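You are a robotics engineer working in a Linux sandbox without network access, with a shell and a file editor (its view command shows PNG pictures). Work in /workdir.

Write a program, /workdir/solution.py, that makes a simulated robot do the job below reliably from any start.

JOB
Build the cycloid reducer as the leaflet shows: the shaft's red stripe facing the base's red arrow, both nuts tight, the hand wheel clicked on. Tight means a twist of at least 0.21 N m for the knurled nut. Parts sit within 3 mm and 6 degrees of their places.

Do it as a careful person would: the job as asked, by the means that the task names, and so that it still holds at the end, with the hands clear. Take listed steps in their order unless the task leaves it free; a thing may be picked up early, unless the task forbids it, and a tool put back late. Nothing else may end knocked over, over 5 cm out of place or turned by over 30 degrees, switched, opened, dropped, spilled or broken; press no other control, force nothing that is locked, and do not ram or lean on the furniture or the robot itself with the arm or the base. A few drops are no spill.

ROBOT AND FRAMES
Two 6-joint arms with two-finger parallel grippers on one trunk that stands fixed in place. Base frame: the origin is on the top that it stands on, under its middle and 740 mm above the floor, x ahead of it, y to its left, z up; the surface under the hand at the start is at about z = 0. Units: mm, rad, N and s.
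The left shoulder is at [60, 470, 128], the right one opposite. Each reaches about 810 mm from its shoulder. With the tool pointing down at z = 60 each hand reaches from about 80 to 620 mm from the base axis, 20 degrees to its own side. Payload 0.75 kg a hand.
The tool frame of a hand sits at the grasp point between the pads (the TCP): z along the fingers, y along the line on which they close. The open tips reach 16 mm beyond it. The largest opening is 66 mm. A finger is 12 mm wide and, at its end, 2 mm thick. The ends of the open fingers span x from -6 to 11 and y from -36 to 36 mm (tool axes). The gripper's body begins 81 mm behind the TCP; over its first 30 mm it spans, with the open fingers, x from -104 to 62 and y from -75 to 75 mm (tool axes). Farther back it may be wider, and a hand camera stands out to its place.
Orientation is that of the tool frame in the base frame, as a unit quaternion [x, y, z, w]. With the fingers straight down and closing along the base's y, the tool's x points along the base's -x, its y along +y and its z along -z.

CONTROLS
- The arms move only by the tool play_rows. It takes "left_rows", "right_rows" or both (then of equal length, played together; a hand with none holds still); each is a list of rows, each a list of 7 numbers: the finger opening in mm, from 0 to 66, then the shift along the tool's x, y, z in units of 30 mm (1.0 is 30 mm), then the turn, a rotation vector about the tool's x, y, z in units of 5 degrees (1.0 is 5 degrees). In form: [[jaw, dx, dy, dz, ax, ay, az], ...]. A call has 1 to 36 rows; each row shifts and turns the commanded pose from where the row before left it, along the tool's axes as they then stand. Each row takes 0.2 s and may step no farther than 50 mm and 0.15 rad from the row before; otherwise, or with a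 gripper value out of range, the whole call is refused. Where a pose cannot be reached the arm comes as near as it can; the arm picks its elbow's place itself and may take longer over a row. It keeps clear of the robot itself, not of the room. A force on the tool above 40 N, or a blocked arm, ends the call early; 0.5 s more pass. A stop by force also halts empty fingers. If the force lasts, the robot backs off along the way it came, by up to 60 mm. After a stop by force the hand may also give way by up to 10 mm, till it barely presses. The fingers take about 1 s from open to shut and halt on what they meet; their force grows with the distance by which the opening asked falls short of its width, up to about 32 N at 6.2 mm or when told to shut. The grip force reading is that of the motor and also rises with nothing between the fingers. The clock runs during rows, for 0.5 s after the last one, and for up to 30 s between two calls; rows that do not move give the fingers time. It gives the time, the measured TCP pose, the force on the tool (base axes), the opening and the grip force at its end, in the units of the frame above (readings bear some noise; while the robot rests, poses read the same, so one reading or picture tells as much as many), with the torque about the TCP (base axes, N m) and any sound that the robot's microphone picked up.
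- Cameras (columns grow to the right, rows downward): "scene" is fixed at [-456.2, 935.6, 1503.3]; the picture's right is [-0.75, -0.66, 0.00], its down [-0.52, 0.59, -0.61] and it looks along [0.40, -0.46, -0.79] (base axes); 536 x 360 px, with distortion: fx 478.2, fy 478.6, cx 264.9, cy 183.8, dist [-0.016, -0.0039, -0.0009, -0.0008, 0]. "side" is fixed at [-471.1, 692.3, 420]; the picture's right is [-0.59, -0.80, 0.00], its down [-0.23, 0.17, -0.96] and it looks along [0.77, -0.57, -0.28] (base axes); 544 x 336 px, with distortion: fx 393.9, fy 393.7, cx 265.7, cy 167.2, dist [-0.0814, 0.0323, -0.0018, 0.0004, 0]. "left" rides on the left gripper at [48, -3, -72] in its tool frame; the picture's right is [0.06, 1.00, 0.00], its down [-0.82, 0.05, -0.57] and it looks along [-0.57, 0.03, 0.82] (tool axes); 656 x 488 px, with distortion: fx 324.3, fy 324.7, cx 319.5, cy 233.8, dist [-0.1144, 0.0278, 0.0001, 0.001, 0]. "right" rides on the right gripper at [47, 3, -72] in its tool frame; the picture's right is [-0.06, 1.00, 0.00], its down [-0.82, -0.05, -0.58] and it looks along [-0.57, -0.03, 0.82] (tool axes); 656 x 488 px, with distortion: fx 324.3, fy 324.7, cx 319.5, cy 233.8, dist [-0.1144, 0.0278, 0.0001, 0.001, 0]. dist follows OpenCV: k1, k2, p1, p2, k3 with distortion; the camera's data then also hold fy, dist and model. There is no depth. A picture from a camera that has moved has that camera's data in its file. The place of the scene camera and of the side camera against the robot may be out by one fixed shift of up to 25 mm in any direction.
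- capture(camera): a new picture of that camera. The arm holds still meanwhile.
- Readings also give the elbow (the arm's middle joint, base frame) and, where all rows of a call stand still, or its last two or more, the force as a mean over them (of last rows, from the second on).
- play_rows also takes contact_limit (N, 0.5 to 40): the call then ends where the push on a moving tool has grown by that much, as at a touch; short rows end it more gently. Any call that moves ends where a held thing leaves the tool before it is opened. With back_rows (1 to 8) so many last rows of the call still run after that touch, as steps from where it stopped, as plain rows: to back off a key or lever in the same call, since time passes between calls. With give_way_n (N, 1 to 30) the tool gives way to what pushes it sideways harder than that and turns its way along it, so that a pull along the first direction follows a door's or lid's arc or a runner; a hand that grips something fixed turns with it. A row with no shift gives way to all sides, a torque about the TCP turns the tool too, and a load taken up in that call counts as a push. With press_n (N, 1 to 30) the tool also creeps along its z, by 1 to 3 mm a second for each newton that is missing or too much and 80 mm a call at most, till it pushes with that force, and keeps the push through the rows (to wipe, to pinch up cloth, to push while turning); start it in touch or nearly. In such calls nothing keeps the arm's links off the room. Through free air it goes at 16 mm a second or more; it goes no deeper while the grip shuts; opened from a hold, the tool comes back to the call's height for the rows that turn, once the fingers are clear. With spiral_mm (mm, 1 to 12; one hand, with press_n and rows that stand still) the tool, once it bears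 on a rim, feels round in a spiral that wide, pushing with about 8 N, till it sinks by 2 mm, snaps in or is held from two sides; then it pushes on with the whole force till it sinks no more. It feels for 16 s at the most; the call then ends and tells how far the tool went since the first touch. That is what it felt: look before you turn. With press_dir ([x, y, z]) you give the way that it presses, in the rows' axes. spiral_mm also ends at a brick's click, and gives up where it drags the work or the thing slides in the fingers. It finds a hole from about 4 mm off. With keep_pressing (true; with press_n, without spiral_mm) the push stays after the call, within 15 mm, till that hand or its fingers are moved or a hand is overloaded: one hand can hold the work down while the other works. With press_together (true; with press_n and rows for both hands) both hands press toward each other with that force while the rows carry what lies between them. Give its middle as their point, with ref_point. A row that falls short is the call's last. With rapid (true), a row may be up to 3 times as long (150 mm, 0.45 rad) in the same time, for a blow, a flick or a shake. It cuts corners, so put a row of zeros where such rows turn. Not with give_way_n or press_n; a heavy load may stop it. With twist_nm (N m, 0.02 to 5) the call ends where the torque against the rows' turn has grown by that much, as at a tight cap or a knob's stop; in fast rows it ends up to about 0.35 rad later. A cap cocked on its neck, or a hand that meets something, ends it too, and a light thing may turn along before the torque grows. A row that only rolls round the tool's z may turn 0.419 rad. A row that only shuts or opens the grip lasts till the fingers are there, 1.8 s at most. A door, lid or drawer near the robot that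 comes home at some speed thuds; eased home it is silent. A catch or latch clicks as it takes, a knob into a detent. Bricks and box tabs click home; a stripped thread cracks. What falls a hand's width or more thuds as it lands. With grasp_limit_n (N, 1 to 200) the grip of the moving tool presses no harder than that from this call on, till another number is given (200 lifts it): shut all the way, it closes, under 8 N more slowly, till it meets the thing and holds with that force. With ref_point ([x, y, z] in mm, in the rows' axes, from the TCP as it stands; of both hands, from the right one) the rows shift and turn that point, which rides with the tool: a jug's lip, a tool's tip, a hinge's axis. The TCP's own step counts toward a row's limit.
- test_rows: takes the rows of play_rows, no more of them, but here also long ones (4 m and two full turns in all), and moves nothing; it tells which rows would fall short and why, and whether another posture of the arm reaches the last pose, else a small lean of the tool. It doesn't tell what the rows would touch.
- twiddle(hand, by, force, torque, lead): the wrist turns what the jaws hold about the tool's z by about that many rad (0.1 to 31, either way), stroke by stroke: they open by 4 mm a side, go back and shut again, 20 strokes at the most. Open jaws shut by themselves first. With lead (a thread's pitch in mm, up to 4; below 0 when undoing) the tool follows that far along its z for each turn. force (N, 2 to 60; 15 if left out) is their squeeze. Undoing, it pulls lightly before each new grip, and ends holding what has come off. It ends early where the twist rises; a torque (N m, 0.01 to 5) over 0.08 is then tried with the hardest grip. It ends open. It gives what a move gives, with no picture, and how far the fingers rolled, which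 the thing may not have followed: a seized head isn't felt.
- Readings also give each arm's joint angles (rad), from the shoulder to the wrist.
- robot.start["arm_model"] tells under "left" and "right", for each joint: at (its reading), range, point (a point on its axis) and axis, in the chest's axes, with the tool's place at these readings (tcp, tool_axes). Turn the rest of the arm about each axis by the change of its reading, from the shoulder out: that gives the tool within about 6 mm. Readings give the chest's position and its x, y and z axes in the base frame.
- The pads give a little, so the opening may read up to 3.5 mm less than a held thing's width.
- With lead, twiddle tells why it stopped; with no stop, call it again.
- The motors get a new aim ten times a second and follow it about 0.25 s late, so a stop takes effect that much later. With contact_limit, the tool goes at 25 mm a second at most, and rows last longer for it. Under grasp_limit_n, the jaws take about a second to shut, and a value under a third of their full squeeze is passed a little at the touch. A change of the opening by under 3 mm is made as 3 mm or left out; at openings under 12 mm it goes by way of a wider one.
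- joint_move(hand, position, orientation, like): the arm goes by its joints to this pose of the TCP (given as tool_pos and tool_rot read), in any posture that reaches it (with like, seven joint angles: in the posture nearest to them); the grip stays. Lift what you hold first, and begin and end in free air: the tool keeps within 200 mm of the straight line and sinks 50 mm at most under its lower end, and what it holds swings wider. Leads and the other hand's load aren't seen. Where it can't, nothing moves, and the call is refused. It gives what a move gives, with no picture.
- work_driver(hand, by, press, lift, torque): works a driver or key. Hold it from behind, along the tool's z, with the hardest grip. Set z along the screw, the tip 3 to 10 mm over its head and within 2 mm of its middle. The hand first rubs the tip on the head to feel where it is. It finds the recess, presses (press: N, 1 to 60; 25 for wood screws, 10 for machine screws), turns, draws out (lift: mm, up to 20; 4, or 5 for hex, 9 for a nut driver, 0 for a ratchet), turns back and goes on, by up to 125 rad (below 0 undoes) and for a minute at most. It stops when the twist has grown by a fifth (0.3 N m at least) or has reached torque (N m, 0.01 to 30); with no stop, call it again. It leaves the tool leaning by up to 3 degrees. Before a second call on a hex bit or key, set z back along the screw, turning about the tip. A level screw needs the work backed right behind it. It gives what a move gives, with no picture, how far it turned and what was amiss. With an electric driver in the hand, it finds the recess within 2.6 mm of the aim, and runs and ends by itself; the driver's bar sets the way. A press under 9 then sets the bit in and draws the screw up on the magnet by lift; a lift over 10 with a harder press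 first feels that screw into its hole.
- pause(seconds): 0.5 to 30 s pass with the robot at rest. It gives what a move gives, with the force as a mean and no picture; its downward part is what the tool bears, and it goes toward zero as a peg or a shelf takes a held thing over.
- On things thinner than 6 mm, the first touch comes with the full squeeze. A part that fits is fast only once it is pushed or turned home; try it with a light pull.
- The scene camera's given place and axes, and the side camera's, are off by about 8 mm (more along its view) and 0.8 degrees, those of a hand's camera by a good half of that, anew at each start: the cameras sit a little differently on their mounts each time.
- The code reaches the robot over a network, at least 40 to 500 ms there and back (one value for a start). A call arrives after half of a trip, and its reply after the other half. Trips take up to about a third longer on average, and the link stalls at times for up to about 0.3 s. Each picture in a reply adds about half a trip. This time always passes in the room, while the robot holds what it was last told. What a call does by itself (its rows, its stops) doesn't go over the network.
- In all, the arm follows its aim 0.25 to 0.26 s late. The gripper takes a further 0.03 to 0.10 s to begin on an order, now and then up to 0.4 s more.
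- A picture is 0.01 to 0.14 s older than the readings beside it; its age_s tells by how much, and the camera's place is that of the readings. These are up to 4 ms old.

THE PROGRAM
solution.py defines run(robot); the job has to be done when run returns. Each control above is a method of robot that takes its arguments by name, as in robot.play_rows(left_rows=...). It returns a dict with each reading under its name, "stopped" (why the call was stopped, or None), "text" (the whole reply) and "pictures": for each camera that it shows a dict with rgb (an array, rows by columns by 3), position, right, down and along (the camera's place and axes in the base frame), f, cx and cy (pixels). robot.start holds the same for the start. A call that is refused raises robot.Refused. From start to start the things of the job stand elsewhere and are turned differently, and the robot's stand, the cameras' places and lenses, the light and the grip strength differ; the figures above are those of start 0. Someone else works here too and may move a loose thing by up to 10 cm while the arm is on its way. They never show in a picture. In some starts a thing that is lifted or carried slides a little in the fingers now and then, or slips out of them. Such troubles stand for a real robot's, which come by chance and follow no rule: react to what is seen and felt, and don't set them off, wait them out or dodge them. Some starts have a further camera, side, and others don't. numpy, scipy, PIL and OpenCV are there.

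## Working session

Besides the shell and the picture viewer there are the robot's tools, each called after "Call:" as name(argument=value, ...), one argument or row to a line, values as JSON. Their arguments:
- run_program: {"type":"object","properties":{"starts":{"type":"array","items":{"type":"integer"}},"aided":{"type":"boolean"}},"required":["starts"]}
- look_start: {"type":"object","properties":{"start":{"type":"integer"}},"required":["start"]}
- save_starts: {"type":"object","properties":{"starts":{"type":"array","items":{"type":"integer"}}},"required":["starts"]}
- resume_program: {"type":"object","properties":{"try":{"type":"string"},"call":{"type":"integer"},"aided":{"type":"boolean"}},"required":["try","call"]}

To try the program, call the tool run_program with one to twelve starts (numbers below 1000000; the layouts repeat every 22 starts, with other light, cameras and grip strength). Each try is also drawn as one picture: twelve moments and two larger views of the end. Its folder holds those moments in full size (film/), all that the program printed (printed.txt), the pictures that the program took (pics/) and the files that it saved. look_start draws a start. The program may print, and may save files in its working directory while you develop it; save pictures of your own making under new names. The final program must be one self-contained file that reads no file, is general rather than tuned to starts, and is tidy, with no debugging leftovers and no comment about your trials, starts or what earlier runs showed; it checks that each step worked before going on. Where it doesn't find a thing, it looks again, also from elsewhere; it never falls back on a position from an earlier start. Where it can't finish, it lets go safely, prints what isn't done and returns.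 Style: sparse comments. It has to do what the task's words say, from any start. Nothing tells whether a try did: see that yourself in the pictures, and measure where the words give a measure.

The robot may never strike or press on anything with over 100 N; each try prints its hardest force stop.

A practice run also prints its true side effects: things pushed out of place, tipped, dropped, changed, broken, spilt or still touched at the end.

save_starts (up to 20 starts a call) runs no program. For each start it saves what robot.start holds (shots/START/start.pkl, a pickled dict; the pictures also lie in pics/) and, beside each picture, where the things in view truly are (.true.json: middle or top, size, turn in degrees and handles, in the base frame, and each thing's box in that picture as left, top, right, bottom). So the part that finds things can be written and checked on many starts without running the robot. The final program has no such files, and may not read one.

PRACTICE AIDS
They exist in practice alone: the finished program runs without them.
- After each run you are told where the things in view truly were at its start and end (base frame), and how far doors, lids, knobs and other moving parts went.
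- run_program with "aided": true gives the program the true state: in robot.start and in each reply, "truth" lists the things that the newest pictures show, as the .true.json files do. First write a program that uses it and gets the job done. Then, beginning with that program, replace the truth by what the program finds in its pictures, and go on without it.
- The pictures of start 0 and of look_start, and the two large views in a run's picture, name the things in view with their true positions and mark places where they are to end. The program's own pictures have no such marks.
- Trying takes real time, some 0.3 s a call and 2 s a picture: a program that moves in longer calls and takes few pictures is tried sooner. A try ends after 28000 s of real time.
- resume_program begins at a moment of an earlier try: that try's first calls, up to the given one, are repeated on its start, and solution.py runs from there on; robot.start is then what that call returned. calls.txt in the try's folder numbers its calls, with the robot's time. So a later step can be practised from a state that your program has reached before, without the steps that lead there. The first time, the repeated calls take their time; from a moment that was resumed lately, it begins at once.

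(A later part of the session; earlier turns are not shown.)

Call:
run_program(
  starts=[154,155,156,157,158,159,160,161,162,163,164,165],
)

```text
start 154: the program ran to its end; ended at 1202 s after 520 calls; force stops 0; side effects: none; picture: runs/026_start154/film.png
truly, at the start (base frame, mm): reducer base middle [245.0, 75.0, 44.0], turned -87.0 degrees; ball bearing middle [317.0, 386.0, 9.0], turned 80.0 degrees; cam shaft middle [56.0, 114.0, 44.0], turned -124.0 degrees; brass roller middle [139.0, -97.0, 9.0], turned 129.0 degrees; brass roller middle [316.0, -300.0, 9.0], turned 64.0 degrees; brass roller middle [378.0, 63.0, 9.0], turned 167.0 degrees; brass roller middle [368.0, 4.0, 9.0], turned 36.0 degrees; brass roller middle [396.0, -192.0, 9.0], turned -10.0 degrees; brass roller middle [300.0, -362.0, 9.0], turned 3.0 degrees; brass roller middle [258.0, -61.0, 9.0], turned -60.0 degrees; brass roller middle [75.0, -175.0, 9.0], turned -21.0 degrees; cam bush middle [125.0, 282.0, 12.0], turned -38.0 degrees; lobed disc middle [319.0, 482.0, 12.0], turned -30.0 degrees; spacer tube middle [82.0, 200.0, 24.0], turned -163.0 degrees; spacer tube middle [401.0, 583.0, 24.0], turned 25.0 degrees; bridge bar middle [340.0, -160.0, 17.0], turned -90.0 degrees
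truly, at the end (base frame, mm): reducer base middle [245.0, 75.0, 44.0], turned -87.0 degrees; ball bearing middle [251.0, 75.0, 23.0], turned 33.0 degrees; cam shaft middle [248.0, 75.0, 60.0], turned -87.0 degrees; brass roller middle [285.0, 112.0, 41.0], turned 144.0 degrees; brass roller middle [201.0, 73.0, 41.0], turned -126.0 degrees; brass roller middle [249.0, 125.0, 41.0], turned 150.0 degrees; brass roller middle [301.0, 78.0, 41.0], turned -87.0 degrees; brass roller middle [289.0, 42.0, 41.0], turned 118.0 degrees; brass roller middle [218.0, 38.0, 41.0], turned 47.0 degrees; brass roller middle [214.0, 109.0, 41.0], turned 162.0 degrees; brass roller middle [254.0, 25.0, 41.0], turned -43.0 degrees; cam bush middle [249.0, 75.0, 47.0], turned -41.0 degrees; lobed disc middle [250.0, 75.0, 47.0], turned -87.0 degrees; spacer tube middle [247.0, 155.0, 38.0], turned -137.0 degrees; spacer tube middle [256.0, -5.0, 38.0], turned -31.0 degrees; bridge bar middle [251.0, 75.0, 67.0], turned -87.0 degrees
Trying again: the roller is not where it was.
A nut is tightened to 0.37 N m.
A nut is tightened to 0.39 N m.
The reducer is built: nuts tight, wheel clicked on.

start 155: the program ran to its end; ended at 1265 s after 592 calls; force stops 0; side effects: none; picture: runs/026_start155/film.png
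truly, at the start (base frame, mm): reducer base middle [354.0, -163.0, 44.0], turned -176.0 degrees; ball bearing middle [199.0, -38.0, 9.0], turned 109.0 degrees; cam shaft middle [147.0, 33.0, 44.0], turned 1.0 degrees; brass roller middle [484.0, -353.0, 9.0], turned -132.0 degrees; brass roller middle [429.0, -307.0, 9.0], turned 102.0 degrees; brass roller middle [74.0, -194.0, 9.0], turned 99.0 degrees; brass roller middle [176.0, -631.0, 9.0], turned -54.0 degrees; brass roller middle [191.0, -361.0, 9.0], turned 102.0 degrees; brass roller middle [134.0, -260.0, 9.0], turned -76.0 degrees; brass roller middle [279.0, -573.0, 9.0], turned -4.0 degrees; brass roller middle [237.0, -371.0, 9.0], turned 21.0 degrees; cam bush middle [146.0, 324.0, 12.0], turned -69.0 degrees; lobed disc middle [373.0, 175.0, 12.0], turned 144.0 degrees; spacer tube middle [250.0, 238.0, 24.0], turned -118.0 degrees; spacer tube middle [162.0, 233.0, 24.0], turned -69.0 degrees; bridge bar middle [340.0, -360.0, 17.0], turned -90.0 degrees
truly, at the end (base frame, mm): reducer base middle [354.0, -163.0, 44.0], turned -176.0 degrees; ball bearing middle [354.0, -169.0, 23.0], turned 82.0 degrees; cam shaft middle [354.0, -166.0, 60.0], turned -175.0 degrees; brass roller middle [304.0, -172.0, 41.0], turned -115.0 degrees; brass roller middle [392.0, -202.0, 41.0], turned 81.0 degrees; brass roller middle [321.0, -207.0, 41.0], turned 55.0 degrees; brass roller middle [405.0, -166.0, 41.0], turned 36.0 degrees; brass roller middle [317.0, -136.0, 41.0], turned 106.0 degrees; brass roller middle [351.0, -119.0, 41.0], turned -103.0 degrees; brass roller middle [358.0, -219.0, 41.0], turned 84.0 degrees; brass roller middle [388.0, -131.0, 41.0], turned 38.0 degrees; lobed disc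 middle [353.0, -166.0, 47.0], turned 82.0 degrees; spacer tube middle [434.0, -164.0, 38.0], turned 173.0 degrees; spacer tube middle [274.0, -174.0, 38.0], turned -112.0 degrees; bridge bar middle [355.0, -169.0, 67.0], turned -176.0 degrees; flanged guide middle [355.0, -169.0, 73.0], turned 171.0 degrees
Trying again: the right arm was stopped on its way: stopped in row 6 (right hand): the held thing left the tool; the commanded pose is now the measured one.
A nut is tightened to 0.35 N m.
A nut is tightened to 0.38 N m.
The reducer is built: nuts tight, wheel clicked on.

start 156: the program ran to its end; ended at 1111 s after 515 calls; force stops 0; side effects: none; picture: runs/026_start156/film.png
truly, at the start (base frame, mm): reducer base middle [292.0, -16.0, 44.0], turned -80.0 degrees; ball bearing middle [57.0, -116.0, 9.0], turned 142.0 degrees; cam shaft middle [422.0, 157.0, 44.0], turned -94.0 degrees; brass roller middle [147.0, 112.0, 9.0], turned 55.0 degrees; brass roller middle [331.0, -509.0, 9.0], turned 89.0 degrees; brass roller middle [425.0, -106.0, 9.0], turned 46.0 degrees; brass roller middle [21.0, -312.0, 9.0], turned -33.0 degrees; brass roller middle [186.0, 167.0, 9.0], turned 68.0 degrees; brass roller middle [166.0, -81.0, 9.0], turned -162.0 degrees; brass roller middle [117.0, -212.0, 9.0], turned -115.0 degrees; brass roller middle [434.0, -266.0, 9.0], turned 133.0 degrees; cam bush middle [91.0, 66.0, 12.0], turned 124.0 degrees; lobed disc middle [268.0, 337.0, 12.0], turned -100.0 degrees; spacer tube middle [135.0, -136.0, 24.0], turned 104.0 degrees; spacer tube middle [486.0, 373.0, 24.0], turned 127.0 degrees; bridge bar middle [335.0, -260.0, 17.0], turned -91.0 degrees
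truly, at the end (base frame, mm): reducer base middle [292.0, -15.0, 44.0], turned -79.0 degrees; cam shaft middle [295.0, -16.0, 60.0], turned -80.0 degrees; brass roller middle [289.0, 35.0, 41.0], turned 71.0 degrees; brass roller middle [256.0, 14.0, 41.0], turned -176.0 degrees; brass roller middle [248.0, -24.0, 41.0], turned 48.0 degrees; brass roller middle [270.0, -56.0, 41.0], turned -73.0 degrees; brass roller middle [326.0, 27.0, 41.0], turned 41.0 degrees; brass roller middle [347.0, -5.0, 41.0], turned 81.0 degrees; brass roller middle [307.0, -64.0, 41.0], turned -120.0 degrees; brass roller middle [339.0, -42.0, 41.0], turned 103.0 degrees; lobed disc middle [296.0, -14.0, 47.0], turned -28.0 degrees; spacer tube middle [313.0, -93.0, 38.0], turned 88.0 degrees; spacer tube middle [283.0, 65.0, 38.0], turned 81.0 degrees; bridge bar middle [298.0, -15.0, 67.0], turned -79.0 degrees; flanged guide middle [298.0, -15.0, 73.0], turned -80.0 degrees; knurled nut middle [312.0, -93.0, 80.0], turned 120.0 degrees
Trying again: the roller is not where it was.
A nut is tightened to 0.36 N m.
A nut is tightened to 0.36 N m.
The reducer is built: nuts tight, wheel clicked on.

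start 157: the program ran to its end; ended at 1216 s after 544 calls; force stops 0; side effects: none; picture: runs/026_start157/film.png
truly, at the start (base frame, mm): reducer base middle [253.0, 27.0, 44.0], turned 18.0 degrees; ball bearing middle [80.0, 316.0, 9.0], turned -43.0 degrees; cam shaft middle [135.0, 174.0, 44.0], turned -113.0 degrees; brass roller middle [356.0, -322.0, 9.0], turned -82.0 degrees; brass roller middle [105.0, -207.0, 9.0], turned 35.0 degrees; brass roller middle [51.0, -256.0, 9.0], turned 22.0 degrees; brass roller middle [190.0, -444.0, 9.0], turned -139.0 degrees; brass roller middle [223.0, -379.0, 9.0], turned -170.0 degrees; brass roller middle [193.0, -114.0, 9.0], turned -90.0 degrees; brass roller middle [228.0, -254.0, 9.0], turned 145.0 degrees; brass roller middle [343.0, -142.0, 9.0], turned 100.0 degrees; cam bush middle [-9.0, 90.0, 12.0], turned -46.0 degrees; lobed disc middle [390.0, 254.0, 12.0], turned -100.0 degrees; spacer tube middle [107.0, -108.0, 24.0], turned -27.0 degrees; spacer tube middle [290.0, 309.0, 24.0], turned 54.0 degrees; bridge bar middle [290.0, -210.0, 17.0], turned -90.0 degrees
truly, at the end (base frame, mm): reducer base middle [253.0, 28.0, 44.0], turned 19.0 degrees; ball bearing middle [251.0, 34.0, 23.0], turned -65.0 degrees; cam shaft middle [252.0, 31.0, 60.0], turned 18.0 degrees; brass roller middle [235.0, 81.0, 41.0], turned -42.0 degrees; brass roller middle [206.0, 56.0, 41.0], turned 164.0 degrees; brass roller middle [267.0, -14.0, 41.0], turned 7.0 degrees; brass roller middle [273.0, 79.0, 41.0], turned 86.0 degrees; brass roller middle [228.0, -11.0, 41.0], turned -129.0 degrees; brass roller middle [203.0, 17.0, 41.0], turned -115.0 degrees; brass roller middle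 [298.0, 50.0, 41.0], turned -55.0 degrees; brass roller middle [296.0, 11.0, 41.0], turned 76.0 degrees; lobed disc middle [253.0, 30.0, 47.0], turned -136.0 degrees; spacer tube middle [175.0, 8.0, 38.0], turned -50.0 degrees; spacer tube middle [327.0, 59.0, 38.0], turned 17.0 degrees; bridge bar middle [251.0, 33.0, 67.0], turned 18.0 degrees; flanged guide middle [251.0, 34.0, 73.0], turned 55.0 degrees
Trying again: the nut slipped out of the fingers.
A nut is tightened to 0.35 N m.
A nut is tightened to 0.35 N m.
The reducer is built: nuts tight, wheel clicked on.

start 158: the program ran to its end; ended at 803 s after 357 calls; force stops 6, the hardest at 54 N; side effects: none; picture: runs/026_start158/film.png
truly, at the start (base frame, mm): reducer base middle [250.0, -145.0, 44.0], turned 180.0 degrees; ball bearing middle [398.0, -46.0, 9.0], turned -139.0 degrees; cam shaft middle [440.0, 145.0, 44.0], turned 169.0 degrees; brass roller middle [394.0, -231.0, 9.0], turned -164.0 degrees; brass roller middle [498.0, -435.0, 9.0], turned 6.0 degrees; brass roller middle [104.0, -169.0, 9.0], turned 52.0 degrees; brass roller middle [230.0, -303.0, 9.0], turned -168.0 degrees; brass roller middle [342.0, -13.0, 9.0], turned -75.0 degrees; brass roller middle [175.0, -363.0, 9.0], turned -118.0 degrees; brass roller middle [112.0, -229.0, 9.0], turned -77.0 degrees; brass roller middle [267.0, -350.0, 9.0], turned 29.0 degrees; cam bush middle [393.0, -100.0, 12.0], turned -12.0 degrees; lobed disc middle [39.0, 231.0, 12.0], turned 74.0 degrees; spacer tube middle [284.0, 261.0, 24.0], turned 7.0 degrees; spacer tube middle [274.0, 103.0, 24.0], turned 134.0 degrees; bridge bar middle [340.0, -360.0, 17.0], turned -90.0 degrees
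truly, at the end (base frame, mm): reducer base middle [250.0, -145.0, 44.0], turned 180.0 degrees; ball bearing middle [249.0, -152.0, 23.0], turned -128.0 degrees; cam shaft middle [249.0, -149.0, 60.0], turned -176.0 degrees; brass roller middle [285.0, -187.0, 41.0], turned 170.0 degrees; brass roller middle [300.0, -152.0, 41.0], turned 22.0 degrees; brass roller middle [200.0, -151.0, 41.0], turned -17.0 degrees; brass roller middle [250.0, -201.0, 41.0], turned -159.0 degrees; brass roller middle [214.0, -186.0, 41.0], turned -76.0 degrees; brass roller middle [215.0, -116.0, 41.0], turned -100.0 degrees; brass roller middle [286.0, -116.0, 41.0], turned -98.0 degrees; brass roller middle [250.0, -101.0, 41.0], turned 58.0 degrees; cam bush middle [249.0, -149.0, 47.0], turned 7.0 degrees; lobed disc middle [39.0, 224.0, 12.0], turned 75.0 degrees; spacer tube middle [284.0, 261.0, 24.0], turned 7.0 degrees; spacer tube middle [274.0, 103.0, 24.0], turned 134.0 degrees; bridge bar middle [340.0, -360.0, 17.0], turned -90.0 degrees
Trying again: the fingers were stopped on their way to the disc.
Trying again: the fingers were stopped on their way to the disc.
Trying again: the fingers were stopped on their way to the disc.
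Trying again: the fingers were stopped on their way to the disc.
Trying again: the fingers were stopped on their way to the disc.
Not finished: the fingers were stopped on their way to the disc; not fitted: disc, tube, bar, guide, nut, wheel.

start 159: the program ran to its end; ended at 1152 s after 497 calls; force stops 0; side effects: none; picture: runs/026_start159/film.png
truly, at the start (base frame, mm): reducer base middle [232.0, -76.0, 44.0], turned 95.0 degrees; ball bearing middle [62.0, 299.0, 9.0], turned -86.0 degrees; cam shaft middle [372.0, 168.0, 44.0], turned -73.0 degrees; brass roller middle [390.0, -224.0, 9.0], turned 174.0 degrees; brass roller middle [281.0, 124.0, 9.0], turned 165.0 degrees; brass roller middle [192.0, -223.0, 9.0], turned -65.0 degrees; brass roller middle [273.0, -383.0, 9.0], turned 149.0 degrees; brass roller middle [419.0, -110.0, 9.0], turned 83.0 degrees; brass roller middle [154.0, -326.0, 9.0], turned -67.0 degrees; brass roller middle [187.0, -415.0, 9.0], turned 51.0 degrees; brass roller middle [273.0, -279.0, 9.0], turned -158.0 degrees; cam bush middle [254.0, 65.0, 12.0], turned -178.0 degrees; lobed disc middle [80.0, 174.0, 12.0], turned -156.0 degrees; spacer tube middle [398.0, -75.0, 24.0], turned -4.0 degrees; spacer tube middle [448.0, 413.0, 24.0], turned -180.0 degrees; bridge bar middle [340.0, -310.0, 17.0], turned -90.0 degrees
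truly, at the end (base frame, mm): reducer base middle [232.0, -76.0, 44.0], turned 95.0 degrees; cam shaft middle [229.0, -77.0, 60.0], turned 97.0 degrees; brass roller middle [194.0, -115.0, 41.0], turned -147.0 degrees; brass roller middle [221.0, -26.0, 41.0], turned 150.0 degrees; brass roller middle [188.0, -44.0, 41.0], turned -37.0 degrees; brass roller middle [230.0, -126.0, 41.0], turned -156.0 degrees; brass roller middle [276.0, -72.0, 41.0], turned 34.0 degrees; brass roller middle [176.0, -81.0, 41.0], turned -119.0 degrees; brass roller middle [264.0, -109.0, 41.0], turned 146.0 degrees; brass roller middle [258.0, -38.0, 41.0], turned -140.0 degrees; cam bush middle [229.0, -77.0, 47.0], turned -38.0 degrees; lobed disc middle [229.0, -79.0, 47.0], turned -161.0 degrees; spacer tube middle [233.0, -156.0, 38.0], turned 12.0 degrees; spacer tube middle [219.0, 3.0, 38.0], turned 120.0 degrees; bridge bar middle [226.0, -77.0, 67.0], turned -85.0 degrees; flanged guide middle [226.0, -77.0, 73.0], turned 157.0 degrees
A nut is tightened to 0.36 N m.
A nut is tightened to 0.36 N m.
The reducer is built: nuts tight, wheel clicked on.

start 160: the program ran to its end; ended at 1214 s after 517 calls; force stops 0; side effects: none; picture: runs/026_start160/film.png
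truly, at the start (base frame, mm): reducer base middle [280.0, -76.0, 44.0], turned 112.0 degrees; ball bearing middle [127.0, 241.0, 9.0], turned -26.0 degrees; cam shaft middle [91.0, -43.0, 44.0], turned -166.0 degrees; brass roller middle [423.0, -415.0, 9.0], turned -155.0 degrees; brass roller middle [110.0, -203.0, 9.0], turned 122.0 degrees; brass roller middle [190.0, -440.0, 9.0], turned -40.0 degrees; brass roller middle [295.0, -581.0, 9.0], turned 166.0 degrees; brass roller middle [453.0, -186.0, 9.0], turned 63.0 degrees; brass roller middle [286.0, -221.0, 9.0], turned -88.0 degrees; brass roller middle [487.0, -159.0, 9.0], turned -95.0 degrees; brass roller middle [236.0, -252.0, 9.0], turned 156.0 degrees; cam bush middle [470.0, -107.0, 12.0], turned 74.0 degrees; lobed disc middle [149.0, 131.0, 12.0], turned -179.0 degrees; spacer tube middle [399.0, 176.0, 24.0], turned -115.0 degrees; spacer tube middle [201.0, 217.0, 24.0], turned 166.0 degrees; bridge bar middle [340.0, -360.0, 17.0], turned -90.0 degrees
truly, at the end (base frame, mm): reducer base middle [280.0, -76.0, 44.0], turned 112.0 degrees; ball bearing middle [274.0, -78.0, 23.0], turned -22.0 degrees; cam shaft middle [277.0, -76.0, 60.0], turned 112.0 degrees; brass roller middle [254.0, -124.0, 41.0], turned -106.0 degrees; brass roller middle [294.0, -32.0, 41.0], turned 107.0 degrees; brass roller middle [320.0, -98.0, 41.0], turned 4.0 degrees; brass roller middle [321.0, -60.0, 41.0], turned -105.0 degrees; brass roller middle [293.0, -125.0, 41.0], turned 121.0 degrees; brass roller middle [228.0, -96.0, 41.0], turned -77.0 degrees; brass roller middle [256.0, -32.0, 41.0], turned -43.0 degrees; brass roller middle [229.0, -58.0, 41.0], turned -144.0 degrees; cam bush middle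 [277.0, -76.0, 47.0], turned 87.0 degrees; lobed disc middle [277.0, -77.0, 47.0], turned 161.0 degrees; spacer tube middle [245.0, -3.0, 38.0], turned -145.0 degrees; spacer tube middle [304.0, -152.0, 38.0], turned 144.0 degrees; bridge bar middle [275.0, -77.0, 67.0], turned -69.0 degrees
A nut is tightened to 0.37 N m.
A nut is tightened to 0.36 N m.
The reducer is built: nuts tight, wheel clicked on.

start 161: the program ran to its end; ended at 1301 s after 531 calls; force stops 0; side effects: none; picture: runs/026_start161/film.png
truly, at the start (base frame, mm): reducer base middle [276.0, -126.0, 44.0], turned -80.0 degrees; ball bearing middle [196.0, 97.0, 9.0], turned 173.0 degrees; cam shaft middle [444.0, 141.0, 44.0], turned 139.0 degrees; brass roller middle [87.0, -140.0, 9.0], turned 137.0 degrees; brass roller middle [278.0, 17.0, 9.0], turned -72.0 degrees; brass roller middle [423.0, -325.0, 9.0], turned 150.0 degrees; brass roller middle [411.0, -382.0, 9.0], turned -12.0 degrees; brass roller middle [272.0, -290.0, 9.0], turned -97.0 degrees; brass roller middle [142.0, -186.0, 9.0], turned 143.0 degrees; brass roller middle [182.0, -516.0, 9.0], turned 73.0 degrees; brass roller middle [319.0, -517.0, 9.0], turned -112.0 degrees; cam bush middle [112.0, 121.0, 12.0], turned 141.0 degrees; lobed disc middle [371.0, 331.0, 12.0], turned 77.0 degrees; spacer tube middle [440.0, -118.0, 24.0], turned 133.0 degrees; spacer tube middle [197.0, 202.0, 24.0], turned -17.0 degrees; bridge bar middle [340.0, -360.0, 17.0], turned -90.0 degrees
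truly, at the end (base frame, mm): reducer base middle [275.0, -127.0, 44.0], turned -79.0 degrees; ball bearing middle [281.0, -126.0, 23.0], turned 169.0 degrees; cam shaft middle [278.0, -126.0, 60.0], turned -79.0 degrees; brass roller middle [330.0, -116.0, 41.0], turned 95.0 degrees; brass roller middle [231.0, -135.0, 41.0], turned -71.0 degrees; brass roller middle [290.0, -174.0, 41.0], turned -164.0 degrees; brass roller middle [309.0, -84.0, 41.0], turned 35.0 degrees; brass roller middle [239.0, -97.0, 41.0], turned -46.0 degrees; brass roller middle [271.0, -76.0, 41.0], turned 161.0 degrees; brass roller middle [322.0, -153.0, 41.0], turned 123.0 degrees; brass roller middle [253.0, -167.0, 41.0], turned -52.0 degrees; cam bush middle [278.0, -126.0, 47.0], turned 113.0 degrees; lobed disc middle [278.0, -125.0, 47.0], turned 22.0 degrees; spacer tube middle [296.0, -204.0, 38.0], turned 148.0 degrees; spacer tube middle [266.0, -47.0, 38.0], turned -25.0 degrees; bridge bar middle [281.0, -126.0, 67.0], turned -79.0 degrees
A nut is tightened to 0.37 N m.
A nut is tightened to 0.36 N m.
The reducer is built: nuts tight, wheel clicked on.

start 162: the program ran to its end; ended at 1302 s after 521 calls; force stops 0; side effects: none; picture: runs/026_start162/film.png
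truly, at the start (base frame, mm): reducer base middle [179.0, 25.0, 44.0], turned -90.0 degrees; ball bearing middle [346.0, 49.0, 9.0], turned -28.0 degrees; cam shaft middle [361.0, 118.0, 44.0], turned 70.0 degrees; brass roller middle [64.0, -77.0, 9.0], turned -128.0 degrees; brass roller middle [132.0, -207.0, 9.0], turned -129.0 degrees; brass roller middle [324.0, -13.0, 9.0], turned -60.0 degrees; brass roller middle [407.0, -141.0, 9.0], turned 12.0 degrees; brass roller middle [123.0, -250.0, 9.0], turned -80.0 degrees; brass roller middle [186.0, -269.0, 9.0], turned -120.0 degrees; brass roller middle [361.0, -292.0, 9.0], turned 86.0 degrees; brass roller middle [233.0, -156.0, 9.0], turned -92.0 degrees; cam bush middle [129.0, 259.0, 12.0], turned 57.0 degrees; lobed disc middle [237.0, 369.0, 12.0], turned 9.0 degrees; spacer tube middle [190.0, 166.0, 24.0], turned -60.0 degrees; spacer tube middle [-44.0, 144.0, 24.0], turned 135.0 degrees; bridge bar middle [290.0, -210.0, 17.0], turned -90.0 degrees
truly, at the end (base frame, mm): reducer base middle [179.0, 25.0, 44.0], turned -90.0 degrees; ball bearing middle [186.0, 25.0, 23.0], turned -41.0 degrees; cam shaft middle [183.0, 25.0, 60.0], turned -89.0 degrees; brass roller middle [220.0, 60.0, 41.0], turned -139.0 degrees; brass roller middle [150.0, -11.0, 41.0], turned -124.0 degrees; brass roller middle [185.0, 75.0, 41.0], turned -135.0 degrees; brass roller middle [235.0, 25.0, 41.0], turned 10.0 degrees; brass roller middle [135.0, 25.0, 41.0], turned -121.0 degrees; brass roller middle [221.0, -11.0, 41.0], turned -79.0 degrees; brass roller middle [150.0, 60.0, 41.0], turned 140.0 degrees; brass roller middle [186.0, -25.0, 41.0], turned -76.0 degrees; cam bush middle [183.0, 24.0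, 47.0], turned 57.0 degrees; lobed disc middle [184.0, 25.0, 47.0], turned -39.0 degrees; spacer tube middle [185.0, 105.0, 38.0], turned -59.0 degrees; spacer tube middle [186.0, -55.0, 38.0], turned 176.0 degrees; bridge bar middle [185.0, 24.0, 67.0], turned -90.0 degrees
Trying again: the roller is not where it was.
A nut is tightened to 0.37 N m.
A nut is tightened to 0.35 N m.
The reducer is built: nuts tight, wheel clicked on.

start 163: the program ran to its end; ended at 1865 s after 680 calls; force stops 0; side effects: none; picture: runs/026_start163/film.png
truly, at the start (base frame, mm): reducer base middle [270.0, 97.0, 44.0], turned -94.0 degrees; ball bearing middle [68.0, 319.0, 9.0], turned -166.0 degrees; cam shaft middle [300.0, 312.0, 44.0], turned -71.0 degrees; brass roller middle [167.0, 174.0, 9.0], turned 4.0 degrees; brass roller middle [259.0, -105.0, 9.0], turned 144.0 degrees; brass roller middle [103.0, -1.0, 9.0], turned 149.0 degrees; brass roller middle [426.0, 52.0, 9.0], turned 162.0 degrees; brass roller middle [68.0, -139.0, 9.0], turned 172.0 degrees; brass roller middle [153.0, -260.0, 9.0], turned 77.0 degrees; brass roller middle [132.0, -208.0, 9.0], turned -108.0 degrees; cam bush middle [152.0, -69.0, 12.0], turned 166.0 degrees; lobed disc middle [410.0, 446.0, 12.0], turned -179.0 degrees; spacer tube middle [123.0, 235.0, 24.0], turned 49.0 degrees; spacer tube middle [205.0, 342.0, 24.0], turned -156.0 degrees; bridge bar middle [340.0, -160.0, 17.0], turned -90.0 degrees; flanged guide middle [414.0, 236.0, 11.0], turned 177.0 degrees
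truly, at the end (base frame, mm): reducer base middle [269.0, 90.0, 44.0], turned -94.0 degrees; ball bearing middle [275.0, 89.0, 23.0], turned 180.0 degrees; cam shaft middle [272.0, 89.0, 60.0], turned -93.0 degrees; brass roller middle [278.0, 139.0, 41.0], turned 11.0 degrees; brass roller middle [237.0, 56.0, 41.0], turned 154.0 degrees; brass roller middle [325.0, 86.0, 41.0], turned 139.0 degrees; brass roller middle [241.0, 127.0, 41.0], turned 10.0 degrees; brass roller middle [308.0, 51.0, 41.0], turned 146.0 degrees; brass roller middle [272.0, 39.0, 41.0], turned 132.0 degrees; brass roller middle [225.0, 93.0, 41.0], turned 43.0 degrees; cam bush middle [272.0, 90.0, 47.0], turned 177.0 degrees; lobed disc middle [271.0, 89.0, 47.0], turned 112.0 degrees; spacer tube middle [279.0, 169.0, 38.0], turned 80.0 degrees; spacer tube middle [270.0, 9.0, 38.0], turned -173.0 degrees; bridge bar middle [275.0, 90.0, 81.0], turned -93.0 degrees; flanged guide middle [414.0, 236.0, 11.0], turned 177.0 degrees
Trying again: the bar sticks above its seat.
Trying again: the right arm was stopped on its way: stopped in row 3 (right hand): the held thing left the tool; the commanded pose is now the measured one.
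Trying again: no bar was found.
Trying again: no bar was found.
Trying again: no bar was found.
Trying again: no bar was found.
Trying again: no bar was found.
Not finished: no bar was found; not fitted: bar, guide, nut, wheel.

start 164: the program ran to its end; ended at 1372 s after 566 calls; force stops 0; side effects: none; picture: runs/026_start164/film.png
truly, at the start (base frame, mm): reducer base middle [290.0, 86.0, 44.0], turned -80.0 degrees; ball bearing middle [156.0, 300.0, 9.0], turned 122.0 degrees; cam shaft middle [267.0, 283.0, 44.0], turned 2.0 degrees; brass roller middle [434.0, 78.0, 9.0], turned 101.0 degrees; brass roller middle [141.0, -268.0, 9.0], turned 112.0 degrees; brass roller middle [67.0, 26.0, 9.0], turned 131.0 degrees; brass roller middle [287.0, -371.0, 9.0], turned -46.0 degrees; brass roller middle [133.0, 91.0, 9.0], turned 39.0 degrees; brass roller middle [74.0, -260.0, 9.0], turned -144.0 degrees; brass roller middle [173.0, 39.0, 9.0], turned -103.0 degrees; brass roller middle [423.0, -94.0, 9.0], turned 149.0 degrees; cam bush middle [292.0, 451.0, 12.0], turned -22.0 degrees; lobed disc middle [517.0, 288.0, 12.0], turned -42.0 degrees; spacer tube middle [68.0, 327.0, 24.0], turned 171.0 degrees; spacer tube middle [297.0, 510.0, 24.0], turned -126.0 degrees; bridge bar middle [340.0, -160.0, 17.0], turned -90.0 degrees
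truly, at the end (base frame, mm): reducer base middle [290.0, 86.0, 44.0], turned -80.0 degrees; ball bearing middle [296.0, 87.0, 23.0], turned 122.0 degrees; cam shaft middle [293.0, 86.0, 60.0], turned -80.0 degrees; brass roller middle [287.0, 136.0, 41.0], turned 90.0 degrees; brass roller middle [305.0, 37.0, 41.0], turned 130.0 degrees; brass roller middle [345.0, 95.0, 41.0], turned 75.0 degrees; brass roller middle [337.0, 58.0, 41.0], turned -163.0 degrees; brass roller middle [325.0, 128.0, 41.0], turned 22.0 degrees; brass roller middle [246.0, 79.0, 41.0], turned -152.0 degrees; brass roller middle [255.0, 116.0, 41.0], turned -90.0 degrees; brass roller middle [267.0, 46.0, 41.0], turned 175.0 degrees; cam bush middle [293.0, 86.0, 47.0], turned -74.0 degrees; lobed disc middle [295.0, 86.0, 47.0], turned -81.0 degrees; spacer tube middle [309.0, 8.0, 38.0], turned 100.0 degrees; spacer tube middle [282.0, 166.0, 38.0], turned 142.0 degrees; bridge bar middle [295.0, 87.0, 67.0], turned 100.0 degrees
Trying again: the left arm was stopped on its way: stopped in row 7 (left hand): the held thing left the tool; the commanded pose is now the measured one.
A nut is tightened to 0.36 N m.
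A nut is tightened to 0.40 N m.
The reducer is built: nuts tight, wheel clicked on.

start 165: the program ran to its end; ended at 1252 s after 560 calls; force stops 2, the hardest at 40 N; side effects: none; picture: runs/026_start165/film.png
truly, at the start (base frame, mm): reducer base middle [303.0, 91.0, 44.0], turned -77.0 degrees; ball bearing middle [253.0, 326.0, 9.0], turned -39.0 degrees; cam shaft middle [375.0, 335.0, 44.0], turned -175.0 degrees; brass roller middle [162.0, 46.0, 9.0], turned 107.0 degrees; brass roller middle [448.0, 39.0, 9.0], turned 93.0 degrees; brass roller middle [71.0, -245.0, 9.0], turned 21.0 degrees; brass roller middle [285.0, -278.0, 9.0], turned 73.0 degrees; brass roller middle [187.0, -175.0, 9.0], turned 59.0 degrees; brass roller middle [24.0, -101.0, 9.0], turned 126.0 degrees; brass roller middle [435.0, 6.0, 9.0], turned 119.0 degrees; brass roller middle [232.0, -240.0, 9.0], turned -95.0 degrees; cam bush middle [449.0, 99.0, 12.0], turned -135.0 degrees; lobed disc middle [521.0, 317.0, 12.0], turned -126.0 degrees; spacer tube middle [174.0, 161.0, 24.0], turned 168.0 degrees; spacer tube middle [294.0, 455.0, 24.0], turned 41.0 degrees; bridge bar middle [340.0, -160.0, 17.0], turned -90.0 degrees
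truly, at the end (base frame, mm): reducer base middle [303.0, 91.0, 44.0], turned -77.0 degrees; ball bearing middle [308.0, 93.0, 23.0], turned -70.0 degrees; cam shaft middle [306.0, 92.0, 60.0], turned -78.0 degrees; brass roller middle [357.0, 104.0, 41.0], turned 145.0 degrees; brass roller middle [335.0, 135.0, 41.0], turned 115.0 degrees; brass roller middle [260.0, 82.0, 41.0], turned 15.0 degrees; brass roller middle [320.0, 44.0, 41.0], turned 137.0 degrees; brass roller middle [282.0, 50.0, 41.0], turned 62.0 degrees; brass roller middle [297.0, 141.0, 41.0], turned 100.0 degrees; brass roller middle [266.0, 119.0, 41.0], turned 112.0 degrees; brass roller middle [351.0, 67.0, 41.0], turned -66.0 degrees; cam bush middle [306.0, 93.0, 47.0], turned -134.0 degrees; lobed disc middle [306.0, 91.0, 47.0], turned -180.0 degrees; spacer tube middle [327.0, 15.0, 38.0], turned 98.0 degrees; spacer tube middle [290.0, 171.0, 38.0], turned -8.0 degrees; bridge bar middle [309.0, 93.0, 67.0], turned 103.0 degrees
Trying again: the roller is not where it was.
Trying again: the left arm was stopped on its way: stopped in row 5 (left hand): the held thing left the tool; the commanded pose is now the measured one.
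Trying again: the right arm was stopped on its way: stopped in row 16 (right hand): the held thing left the tool; the commanded pose is now the measured one.
A nut is tightened to 0.37 N m.
A nut is tightened to 0.35 N m.
The reducer is built: nuts tight, wheel clicked on.
```

```bash
cd /workdir && cp solution.py tmp/final026.py && ls runs/026_start158 && tail -70 runs/026_start158/calls.txt | cut -c1-260 && ls runs/026_start158/pics | tail -12
```

```text
calls.txt
film
film.png
pics
printed.txt
solution.py
288 630.9 s play_rows
289 635.9 s play_rows
290 636.0 s capture
291 638.0 s play_rows
292 639.4 s play_rows
293 641.0 s play_rows
294 641.8 s joint_move
295 647.2 s play_rows
296 651.6 s play_rows
297 651.7 s capture
298 656.6 s play_rows
299 662.4 s play_rows
300 662.4 s capture
301 664.6 s play_rows
302 666.1 s play_rows
303 667.2 s play_rows
304 668.0 s joint_move
305 674.4 s play_rows
306 678.8 s play_rows
307 678.8 s capture
308 683.7 s play_rows
309 688.3 s play_rows
310 688.4 s capture
311 690.5 s play_rows
312 691.8 s play_rows
313 692.6 s joint_move
314 697.8 s play_rows
315 702.2 s play_rows
316 702.3 s capture
317 707.2 s play_rows
318 712.0 s play_rows
319 712.1 s capture
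320 714.2 s play_rows
321 715.4 s play_rows
322 716.2 s joint_move
323 721.4 s play_rows
324 725.7 s play_rows
325 725.8 s capture
326 730.6 s play_rows
327 737.2 s play_rows
328 737.2 s capture
329 739.3 s play_rows
330 740.6 s play_rows
331 741.4 s joint_move
332 748.5 s play_rows
333 752.9 s play_rows
334 753.0 s capture
335 757.0 s play_rows
336 757.0 s capture
337 758.8 s play_rows
338 760.1 s play_rows
339 761.5 s play_rows
340 763.3 s play_rows
341 764.9 s play_rows
342 766.3 s play_rows
343 767.6 s play_rows
344 768.8 s play_rows
345 770.4 s play_rows
346 771.8 s play_rows
347 773.5 s play_rows
348 776.8 s play_rows
349 776.8 s capture
350 781.8 s play_rows
351 789.2 s play_rows
352 789.3 s capture
353 792.7 s play_rows
354 793.8 s play_rows
355 794.6 s joint_move
356 802.4 s play_rows
357 803.4 s play_rows
363_right.json
363_right.png
367_left.json
367_left.png
373_right.json
373_right.png
375_right.json
375_right.png
389_right.json
389_right.png
392_left.json
392_left.png
```

View /workdir/runs/026_start158/film.png

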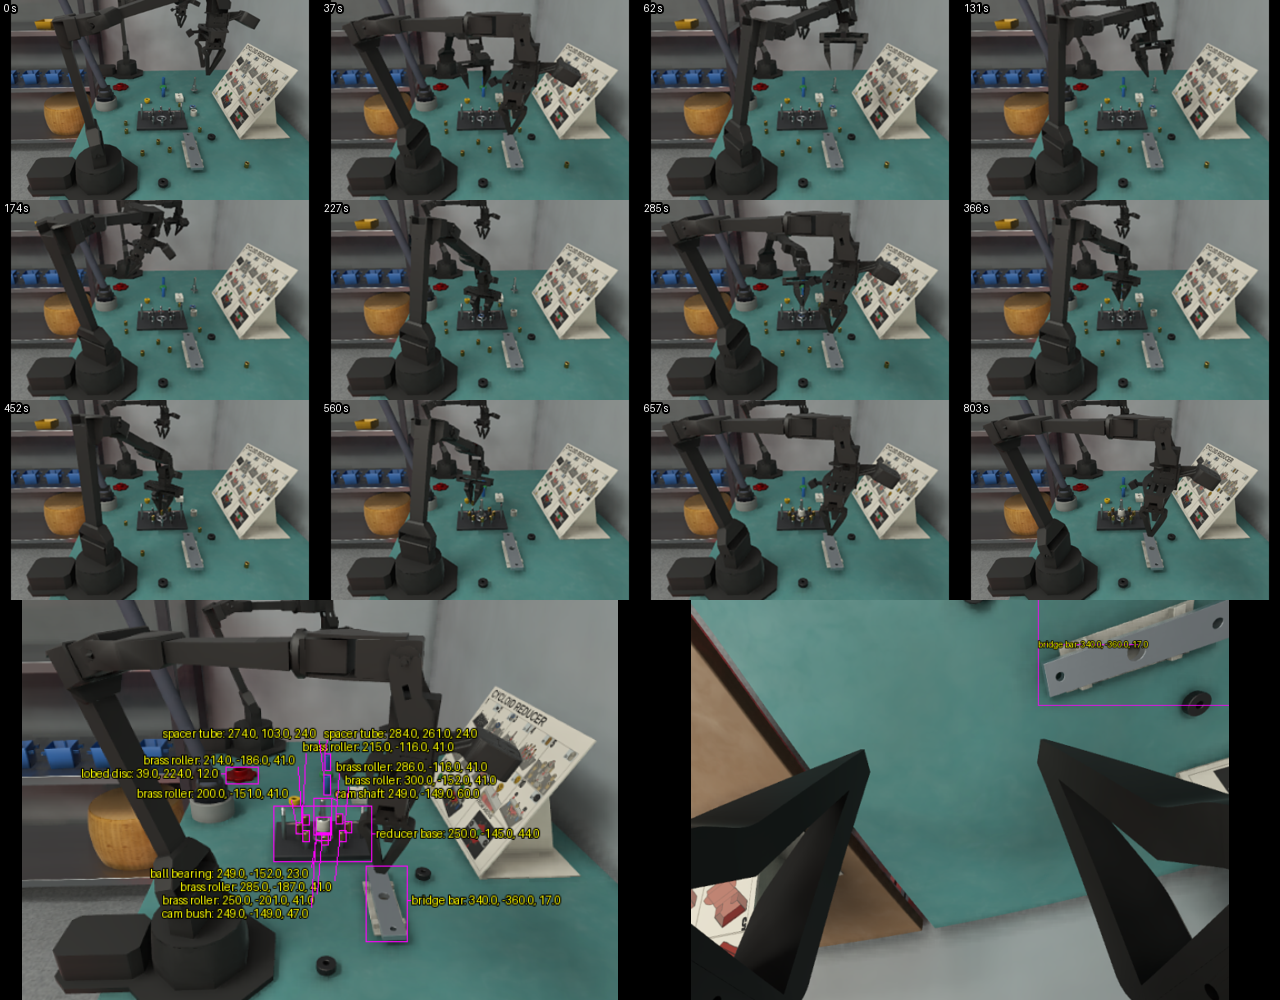

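```bash
cd /workdir && ls runs/026_start158/pics | grep png | tail -24 | tr '\n' ' '; cat dev/mont.py; cat dev/core.py; cat runs/026_start158/pics/392_left.json; cat dev/mkresume.sh; cat tmp/resume.py
```

```text
284_right.png 290_right.png 292_right.png 296_right.png 304_right.png 307_right.png 310_right.png 312_right.png 316_right.png 319_left.png 323_right.png 326_left.png 333_right.png 337_left.png 344_right.png 347_left.png 354_right.png 357_left.png 363_right.png 367_left.png 373_right.png 375_right.png 389_right.png 392_left.png import cv2, numpy as np, pickle, sys
def mont(ims,cols,out='/workdir/tmp/m.png',labels=None):
    h=max(i.shape[0] for i in ims); w=max(i.shape[1] for i in ims)
    rows=(len(ims)+cols-1)//cols
    M=np.zeros((rows*h,cols*w,3),np.uint8)
    for k,i in enumerate(ims):
        i=np.ascontiguousarray(i)
        if labels: cv2.putText(i,str(labels[k]),(4,14),0,0.5,(0,255,255),1)
        M[k//cols*h:k//cols*h+i.shape[0],k%cols*w:k%cols*w+i.shape[1]]=i
    cv2.imwrite(out,M)
import glob,pickle,sys,time,re
for _f in sorted(glob.glob('/workdir/src/*.py')): exec(compile(open(_f).read(),_f,'exec'))
np.set_printoptions(precision=2,suppress=True,linewidth=200)
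sys.path.insert(0,'/workdir/dev')
from mont import mont
class Rec:
    """records calls"""
    def __init__(s,robot): s.robot=robot; s.start=robot.start; s.Refused=robot.Refused; s.log=[]; s.tag=''
    def __getattr__(s,name):
        def call(**kw):
            r=getattr(s.robot,name)(**kw)
            s.log.append(dict(name=name,kw=kw,r=r,tag=s.tag,wall=time.time())); return r
        return call
    def save(s,**extra): pickle.dump(dict(start=s.start,log=s.log,base=s.base,**extra),open('log.pkl','wb'))
class Still:
    """offline stand-in"""
    class Refused(Exception): pass
    def __init__(s,start): s.start=start
    def capture(s,camera): return s.start
def draw(view,shape,T,k=2,box=None,im=None,col=(0,255,0)):
    if im is None: im=cv2.resize((255*(view.rgb[:,:,::-1]/255.)**0.7).astype(np.uint8),None,fx=k,fy=k,interpolation=cv2.INTER_CUBIC)
    E=shape.edges((inv(T)@view.camera)[:3,3]); uv=view.pixels(apply(T,E[:,:3])); ok=view.shows(uv)
    for p in uv[ok]: cv2.circle(im,tuple(np.round(((p+.5)*k-.5)*8).astype(int)),7,col,-1,cv2.LINE_AA,3)
    if box is not None:
        h,w=view.hidden.shape; c=np.clip(uv[ok].mean(0) if ok.any() else uv.mean(0),box/2,[w-box/2,h-box/2]); x0,y0=((c-box/2)*k).astype(int)
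        im=im[y0:y0+int(box*k),x0:x0+int(box*k)]
    return im
def replay(path):
    """arms and views of a recorded run"""
    d=pickle.load(open(path+'/log.pkl','rb')); A={h:Arm(Still(d['start']),h) for h in('left','right')}; V=[]
    for l in d['log']:
        if l['name']=='capture':
            h=l['kw']['camera']; v=View(A[h],l['r']['pictures'][h]); v.tag=l['tag']; V.append(v)
        elif 'left_tool_pos' in l['r']:
            for a in A.values(): a.read(l['r'])
    return d,A,V
REC=[None]
def note(*a):
    r=REC[0]; t=' '.join(str(round(x,2)) if isinstance(x,float) else str(x) for x in a)
    if r is None: print(t); return
    t=' | '.join(l for l in t.split('\n') if not re.match(r'(left|right)_(tool|joint|elbow|grip|finger)|chest',l))
    r.tag=t; open('notes.txt','a').write(f'[{len(r.log)+r.base}] {t}\n')
class _P(pickle.Pickler):
    def persistent_id(s,o):
        if isinstance(o,Rec): return 'robot'
        if isinstance(o,Kind): return 'k:'+o.name
        if isinstance(o,Lens): return 'l:'+o.hand
def dump_job(job,name=None):
    for a in job.arms:
        a.lens.hand=a.name
        if not hasattr(job,'_l'): pickle.dump(a.lens.__dict__,open(f'lens_{a.name}.pkl','wb'))
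    job._l=1; r=job.robot; n=len(r.log)+r.base
    _P(open(f'job{n}.pkl','wb')).dump(job); note('== state',n)
def load_job(folder,n,robot):
    class U(pickle.Unpickler):
        def find_class(s,m,n):
            if n=='Refused': return robot.Refused if robot is not None else Still.Refused
            return globals()[n] if m in('core','__main__') else super().find_class(m,n)
        def persistent_load(s,i):
            if i=='robot': return robot
            if i[0]=='k': return [k for k in (*KINDS,REST) if k.name==i[2:]][0]
            l=Lens.__new__(Lens); l.__dict__=pickle.load(open(f'{folder}/lens_{i[2:]}.pkl','rb')); return l
    job=U(open(f'{folder}/job{n}.pkl','rb')).load(); del job._l
    if robot is not None: robot.base=n
    return job
Rec.base=0
def rectify(view,T,z,half=25,k=8):
    """picture laid on the plane z of frame T; x right, y up"""
    g=(np.arange(2*half*k)+.5)/k-half
    X=np.dstack([*np.meshgrid(g,-g),np.full((len(g),)*2,z)]).reshape(-1,3)
    uv=view.pixels(apply(T,X)).reshape(len(g),len(g),2).astype(np.float32)
    im=cv2.remap((255*(view.rgb[:,:,::-1]/255.)**0.7).astype(np.uint8),uv,None,cv2.INTER_CUBIC)
    for t in range(-half,half+1,5):
        for s in range(-half,half+1,5): cv2.circle(im,(int((t+half)*k),int((s+half)*k)),2 if t==0 or s==0 else 1,(0,255,255),-1)
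    return im
def refine(make,p0,items,spread=(2,2,2,2,2,4),rounds=5,reach=3,sig=1.5):
    """items: (view,pose[,spread]); jointly fits shape numbers and poses"""
    p=np.array(p0,float); poses=[i[1] for i in items]; P0=list(poses); xs=[np.zeros(6) for i in items]
    sp=[np.array(i[2] if len(i)>2 else spread,float)+1e-4 for i in items]
    for r in range(rounds):
        rows=[];rhs=[];n=len(p); sc=[]
        for k,(view,*_) in enumerate(items):
            T=inv(view.camera)@P0[k]@twist(xs[k]); eye=inv(T)[:3,3]
            def alle(pp):
                s=make(pp); return s,np.vstack([s.fixed,*(flanks(so,eye) for so in s.turned)])
            s,E=alle(p); vis=unhidden(E[:,:3],eye,s.solids)
            X=apply(T,E[:,:3]); vis&=view.shows(view.lens.project(X))&(X[:,2]>20)
            f=view.match(E[vis],T,reach)
            if f is None: continue
            X,uv,out,w=f
            res=lambda XX,TT:((view.lens.project(apply(TT,XX))-uv)*out).sum(1)
            r0=res(X,T); J=np.zeros((len(X),n+6*len(items)))
            for i in range(n):
                E2=alle(p+0.01*np.eye(n)[i])[1]
                if len(E2)==len(E): J[:,i]=(res(E2[vis,:3],T)-r0)/0.01
            for i in range(6): J[:,n+6*k+i]=(res(X,inv(view.camera)@P0[k]@twist(xs[k]+0.01*np.eye(6)[i]))-r0)/0.01
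            W=np.sqrt(w/(1+(r0/max(0.7,2*0.7**r))**2)**2); rows.append(J*W[:,None]); rhs.append(-r0*W); sc.append(((w>.3)&(abs(r0)<.8)).mean())
        pr=np.r_[np.full(n,sig),*sp]; cur=np.r_[p-p0,*xs]
        A=np.vstack(rows+[np.diag(1/pr)]); d=np.linalg.lstsq(A,np.concatenate(rhs+[-cur/pr]),rcond=None)[0]
        p+=d[:n]
        for k in range(len(items)): xs[k]=xs[k]+d[n+6*k:n+6*k+6]
    sd=np.sqrt(np.diag(np.linalg.inv(A.T@A)))[:n]
    return p,sd,[P@twist(x) for P,x in zip(P0,xs)],xs,np.array(sc)
def views_of(folder,n):
    """views of a run, with the calibration of job state n"""
    job=load_job(folder,n,None); d=pickle.load(open(folder+'/log.pkl','rb')); A={a.name:a for a in job.arms}; V={}
    base=d.get('base',0)
    for i,l in enumerate(d['log']):
        if l['name']=='capture':
            h=l['kw']['camera']; v=View(A[h],l['r']['pictures'][h]).hide_fingers(); V[i+1+base]=v
        elif 'left_tool_pos' in l['r']:
            for a in A.values(): a.read(l['r'])
    return job,V,d
_LOGS={}
def log_of(folder):
    if folder not in _LOGS: _LOGS.clear(); _LOGS[folder]=pickle.load(open(folder+'/log.pkl','rb'))
    return _LOGS[folder]
def crop(folder,n,box=(228,120,200,200),k=1.6,gamma=0.6):
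    d=log_of(folder); l=d['log'][n-1-d.get('base',0)]; im=list(l['r']['pictures'].values())[0]['rgb'][:,:,::-1]; x,y,w,h=box
    im=cv2.resize((255*(im[y:y+h,x:x+w]/255.)**gamma).astype(np.uint8),None,fx=k,fy=k,interpolation=cv2.INTER_CUBIC)
    cv2.putText(im,f'{folder[-2:]}:{n}',(4,14),0,0.5,(0,255,255),1); return im
def view_at(folder,n):
    """job as it stood before call n, and that call's view"""
    d=log_of(folder); b=d.get('base',0)
    m=max(k for k in (int(re.search(r'job(\d+)',f)[1]) for f in glob.glob(folder+'/job*.pkl')) if k<n or k==32)
    job=load_job(folder,m,None)
    for l in d['log'][:n-b][::-1]:
        if 'left_tool_pos' in l['r']:
            for a in job.arms: a.read(l['r'])
            break
    l=d['log'][n-1-b]; h=l['kw']['camera']; arm=[a for a in job.arms if a.name==h][0]
    v=View(arm,l['r']['pictures'][h]).hide_fingers(); v.truth=l['r'].get('truth',[]); return job,v
def joints_of(folder):
    """per play_rows call: number, hand, commanded joint path, measured joints, reply"""
    d=log_of(folder); A={h:Arm(Still(d['start']),h) for h in('left','right')}; cmd={}; out=[]
    for i,l in enumerate(d['log']):
        r=l['r']
        if l['name']=='joint_move':
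            h=l['kw']['hand']; cmd[h]=frame(l['kw']['position'],Rotation.from_quat(l['kw']['orientation']).as_matrix()); A[h].read(r)
        elif l['name']=='play_rows':
            h='left' if 'left_rows' in l['kw'] else 'right'; a=A[h]; P=[]; q0=a.q.copy(); a.read(r)
            if h not in cmd: continue
            for row in l['kw'][h+'_rows']:
                cmd[h]=cmd[h]@twist(np.r_[np.array(row[1:4])*30,np.array(row[4:])*5]); P.append(a.ik(cmd[h]))
            out.append(dict(n=i+1+d.get('base',0),h=h,P=np.array(P),q0=q0,q=a.q.copy(),r=r,tag=l['tag'],arm=a))
            if r['stopped'] or 'out of reach' in r['text']: del cmd[h]
        elif l['name']=='twiddle': cmd.pop(l['kw']['hand'],None)
    return out
NAMES={'ball bearing':BEARING,'cam shaft':SHAFT,'brass roller':ROLLER,'cam bush':BUSH,'lobed disc':DISC,'spacer tube':TUBE,'bridge bar':BAR,'flanged guide':GUIDE}
def truth_of(s):
    import json
    T=max((json.load(open(f))['things'] for f in glob.glob(f'/workdir/shots/{s%22}/pics/*.true.json')),key=len); seen={}
    for f in glob.glob(f'/workdir/shots/{s%22}/pics/*.true.json'):
        for t in json.load(open(f))['things']: seen[t['name'],*t['centre']]=t
    return [(NAMES.get(t['name'],t['name']),frame((*t['centre'][:2],t['foot_top_z'][0]),rz(math.radians(t['yaw'])))) for t in seen.values()]
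def survey_of(s):
    d=pickle.load(open(f'/workdir/tmp/surv/{s}.pkl','rb'))
    chk=Arm.check_mount; Arm.check_mount=lambda *a:None; job=Job(Still(d['start'])); Arm.check_mount=chk; job.base=d['base']; A={a.name:a for a in job.arms}; V=[]
    for a in job.arms: a.errors,a.mount=d['cal'][a.name]
    for h,rgb,q,gap in d['views']:
        A[h].q,A[h].gap=q,gap; V.append(View(A[h],dict(rgb=rgb)).hide_fingers())
    return job,V
Arm.snaps=0; Cell.looks=0; Part.checked=False
{"position": [100.7, 231.6, 127.3], "right": [0.0316, -0.9986, -0.0435], "down": [-0.8081, -0.051, 0.5867], "along": [-0.5881, 0.0167, -0.8086], "f": 324.3, "cx": 319.5, "cy": 233.8, "fy": 324.7, "dist": [-0.1144, 0.0278, 0.0001, 0.001, 0], "model": "radial", "age_s": 0.025}#!/bin/bash
sed "s/@F@/$1/; s/@N@/$2/; s/@S@/$3/" /workdir/tmp/resume.py > /workdir/solution.py
import os; os.environ['OMP_NUM_THREADS']=os.environ['OPENBLAS_NUM_THREADS']='1'
import sys; sys.path.insert(0,'/workdir/dev')
import core
from core import *
FOLDER,N,STEPS='@F@',@N@,@S@
class Done(Exception): pass
def run(robot):
    r=core.REC[0]=core.Rec(robot); job=load_job('/workdir/runs/'+FOLDER,N,r); job.mishaps=(Trouble,robot.Refused,np.linalg.LinAlgError); n0=len(job.built); fitted=Job.fitted
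    def stop(s,seat):
        fitted(s,seat)
        if len(s.built)>=n0+STEPS: dump_job(s); raise Done()
    Job.fitted=stop
    try: job.assemble(); job.withdraw()
    except Done: print('done')
    except Trouble as t: print('FAILED',t)
    finally: r.save()
```

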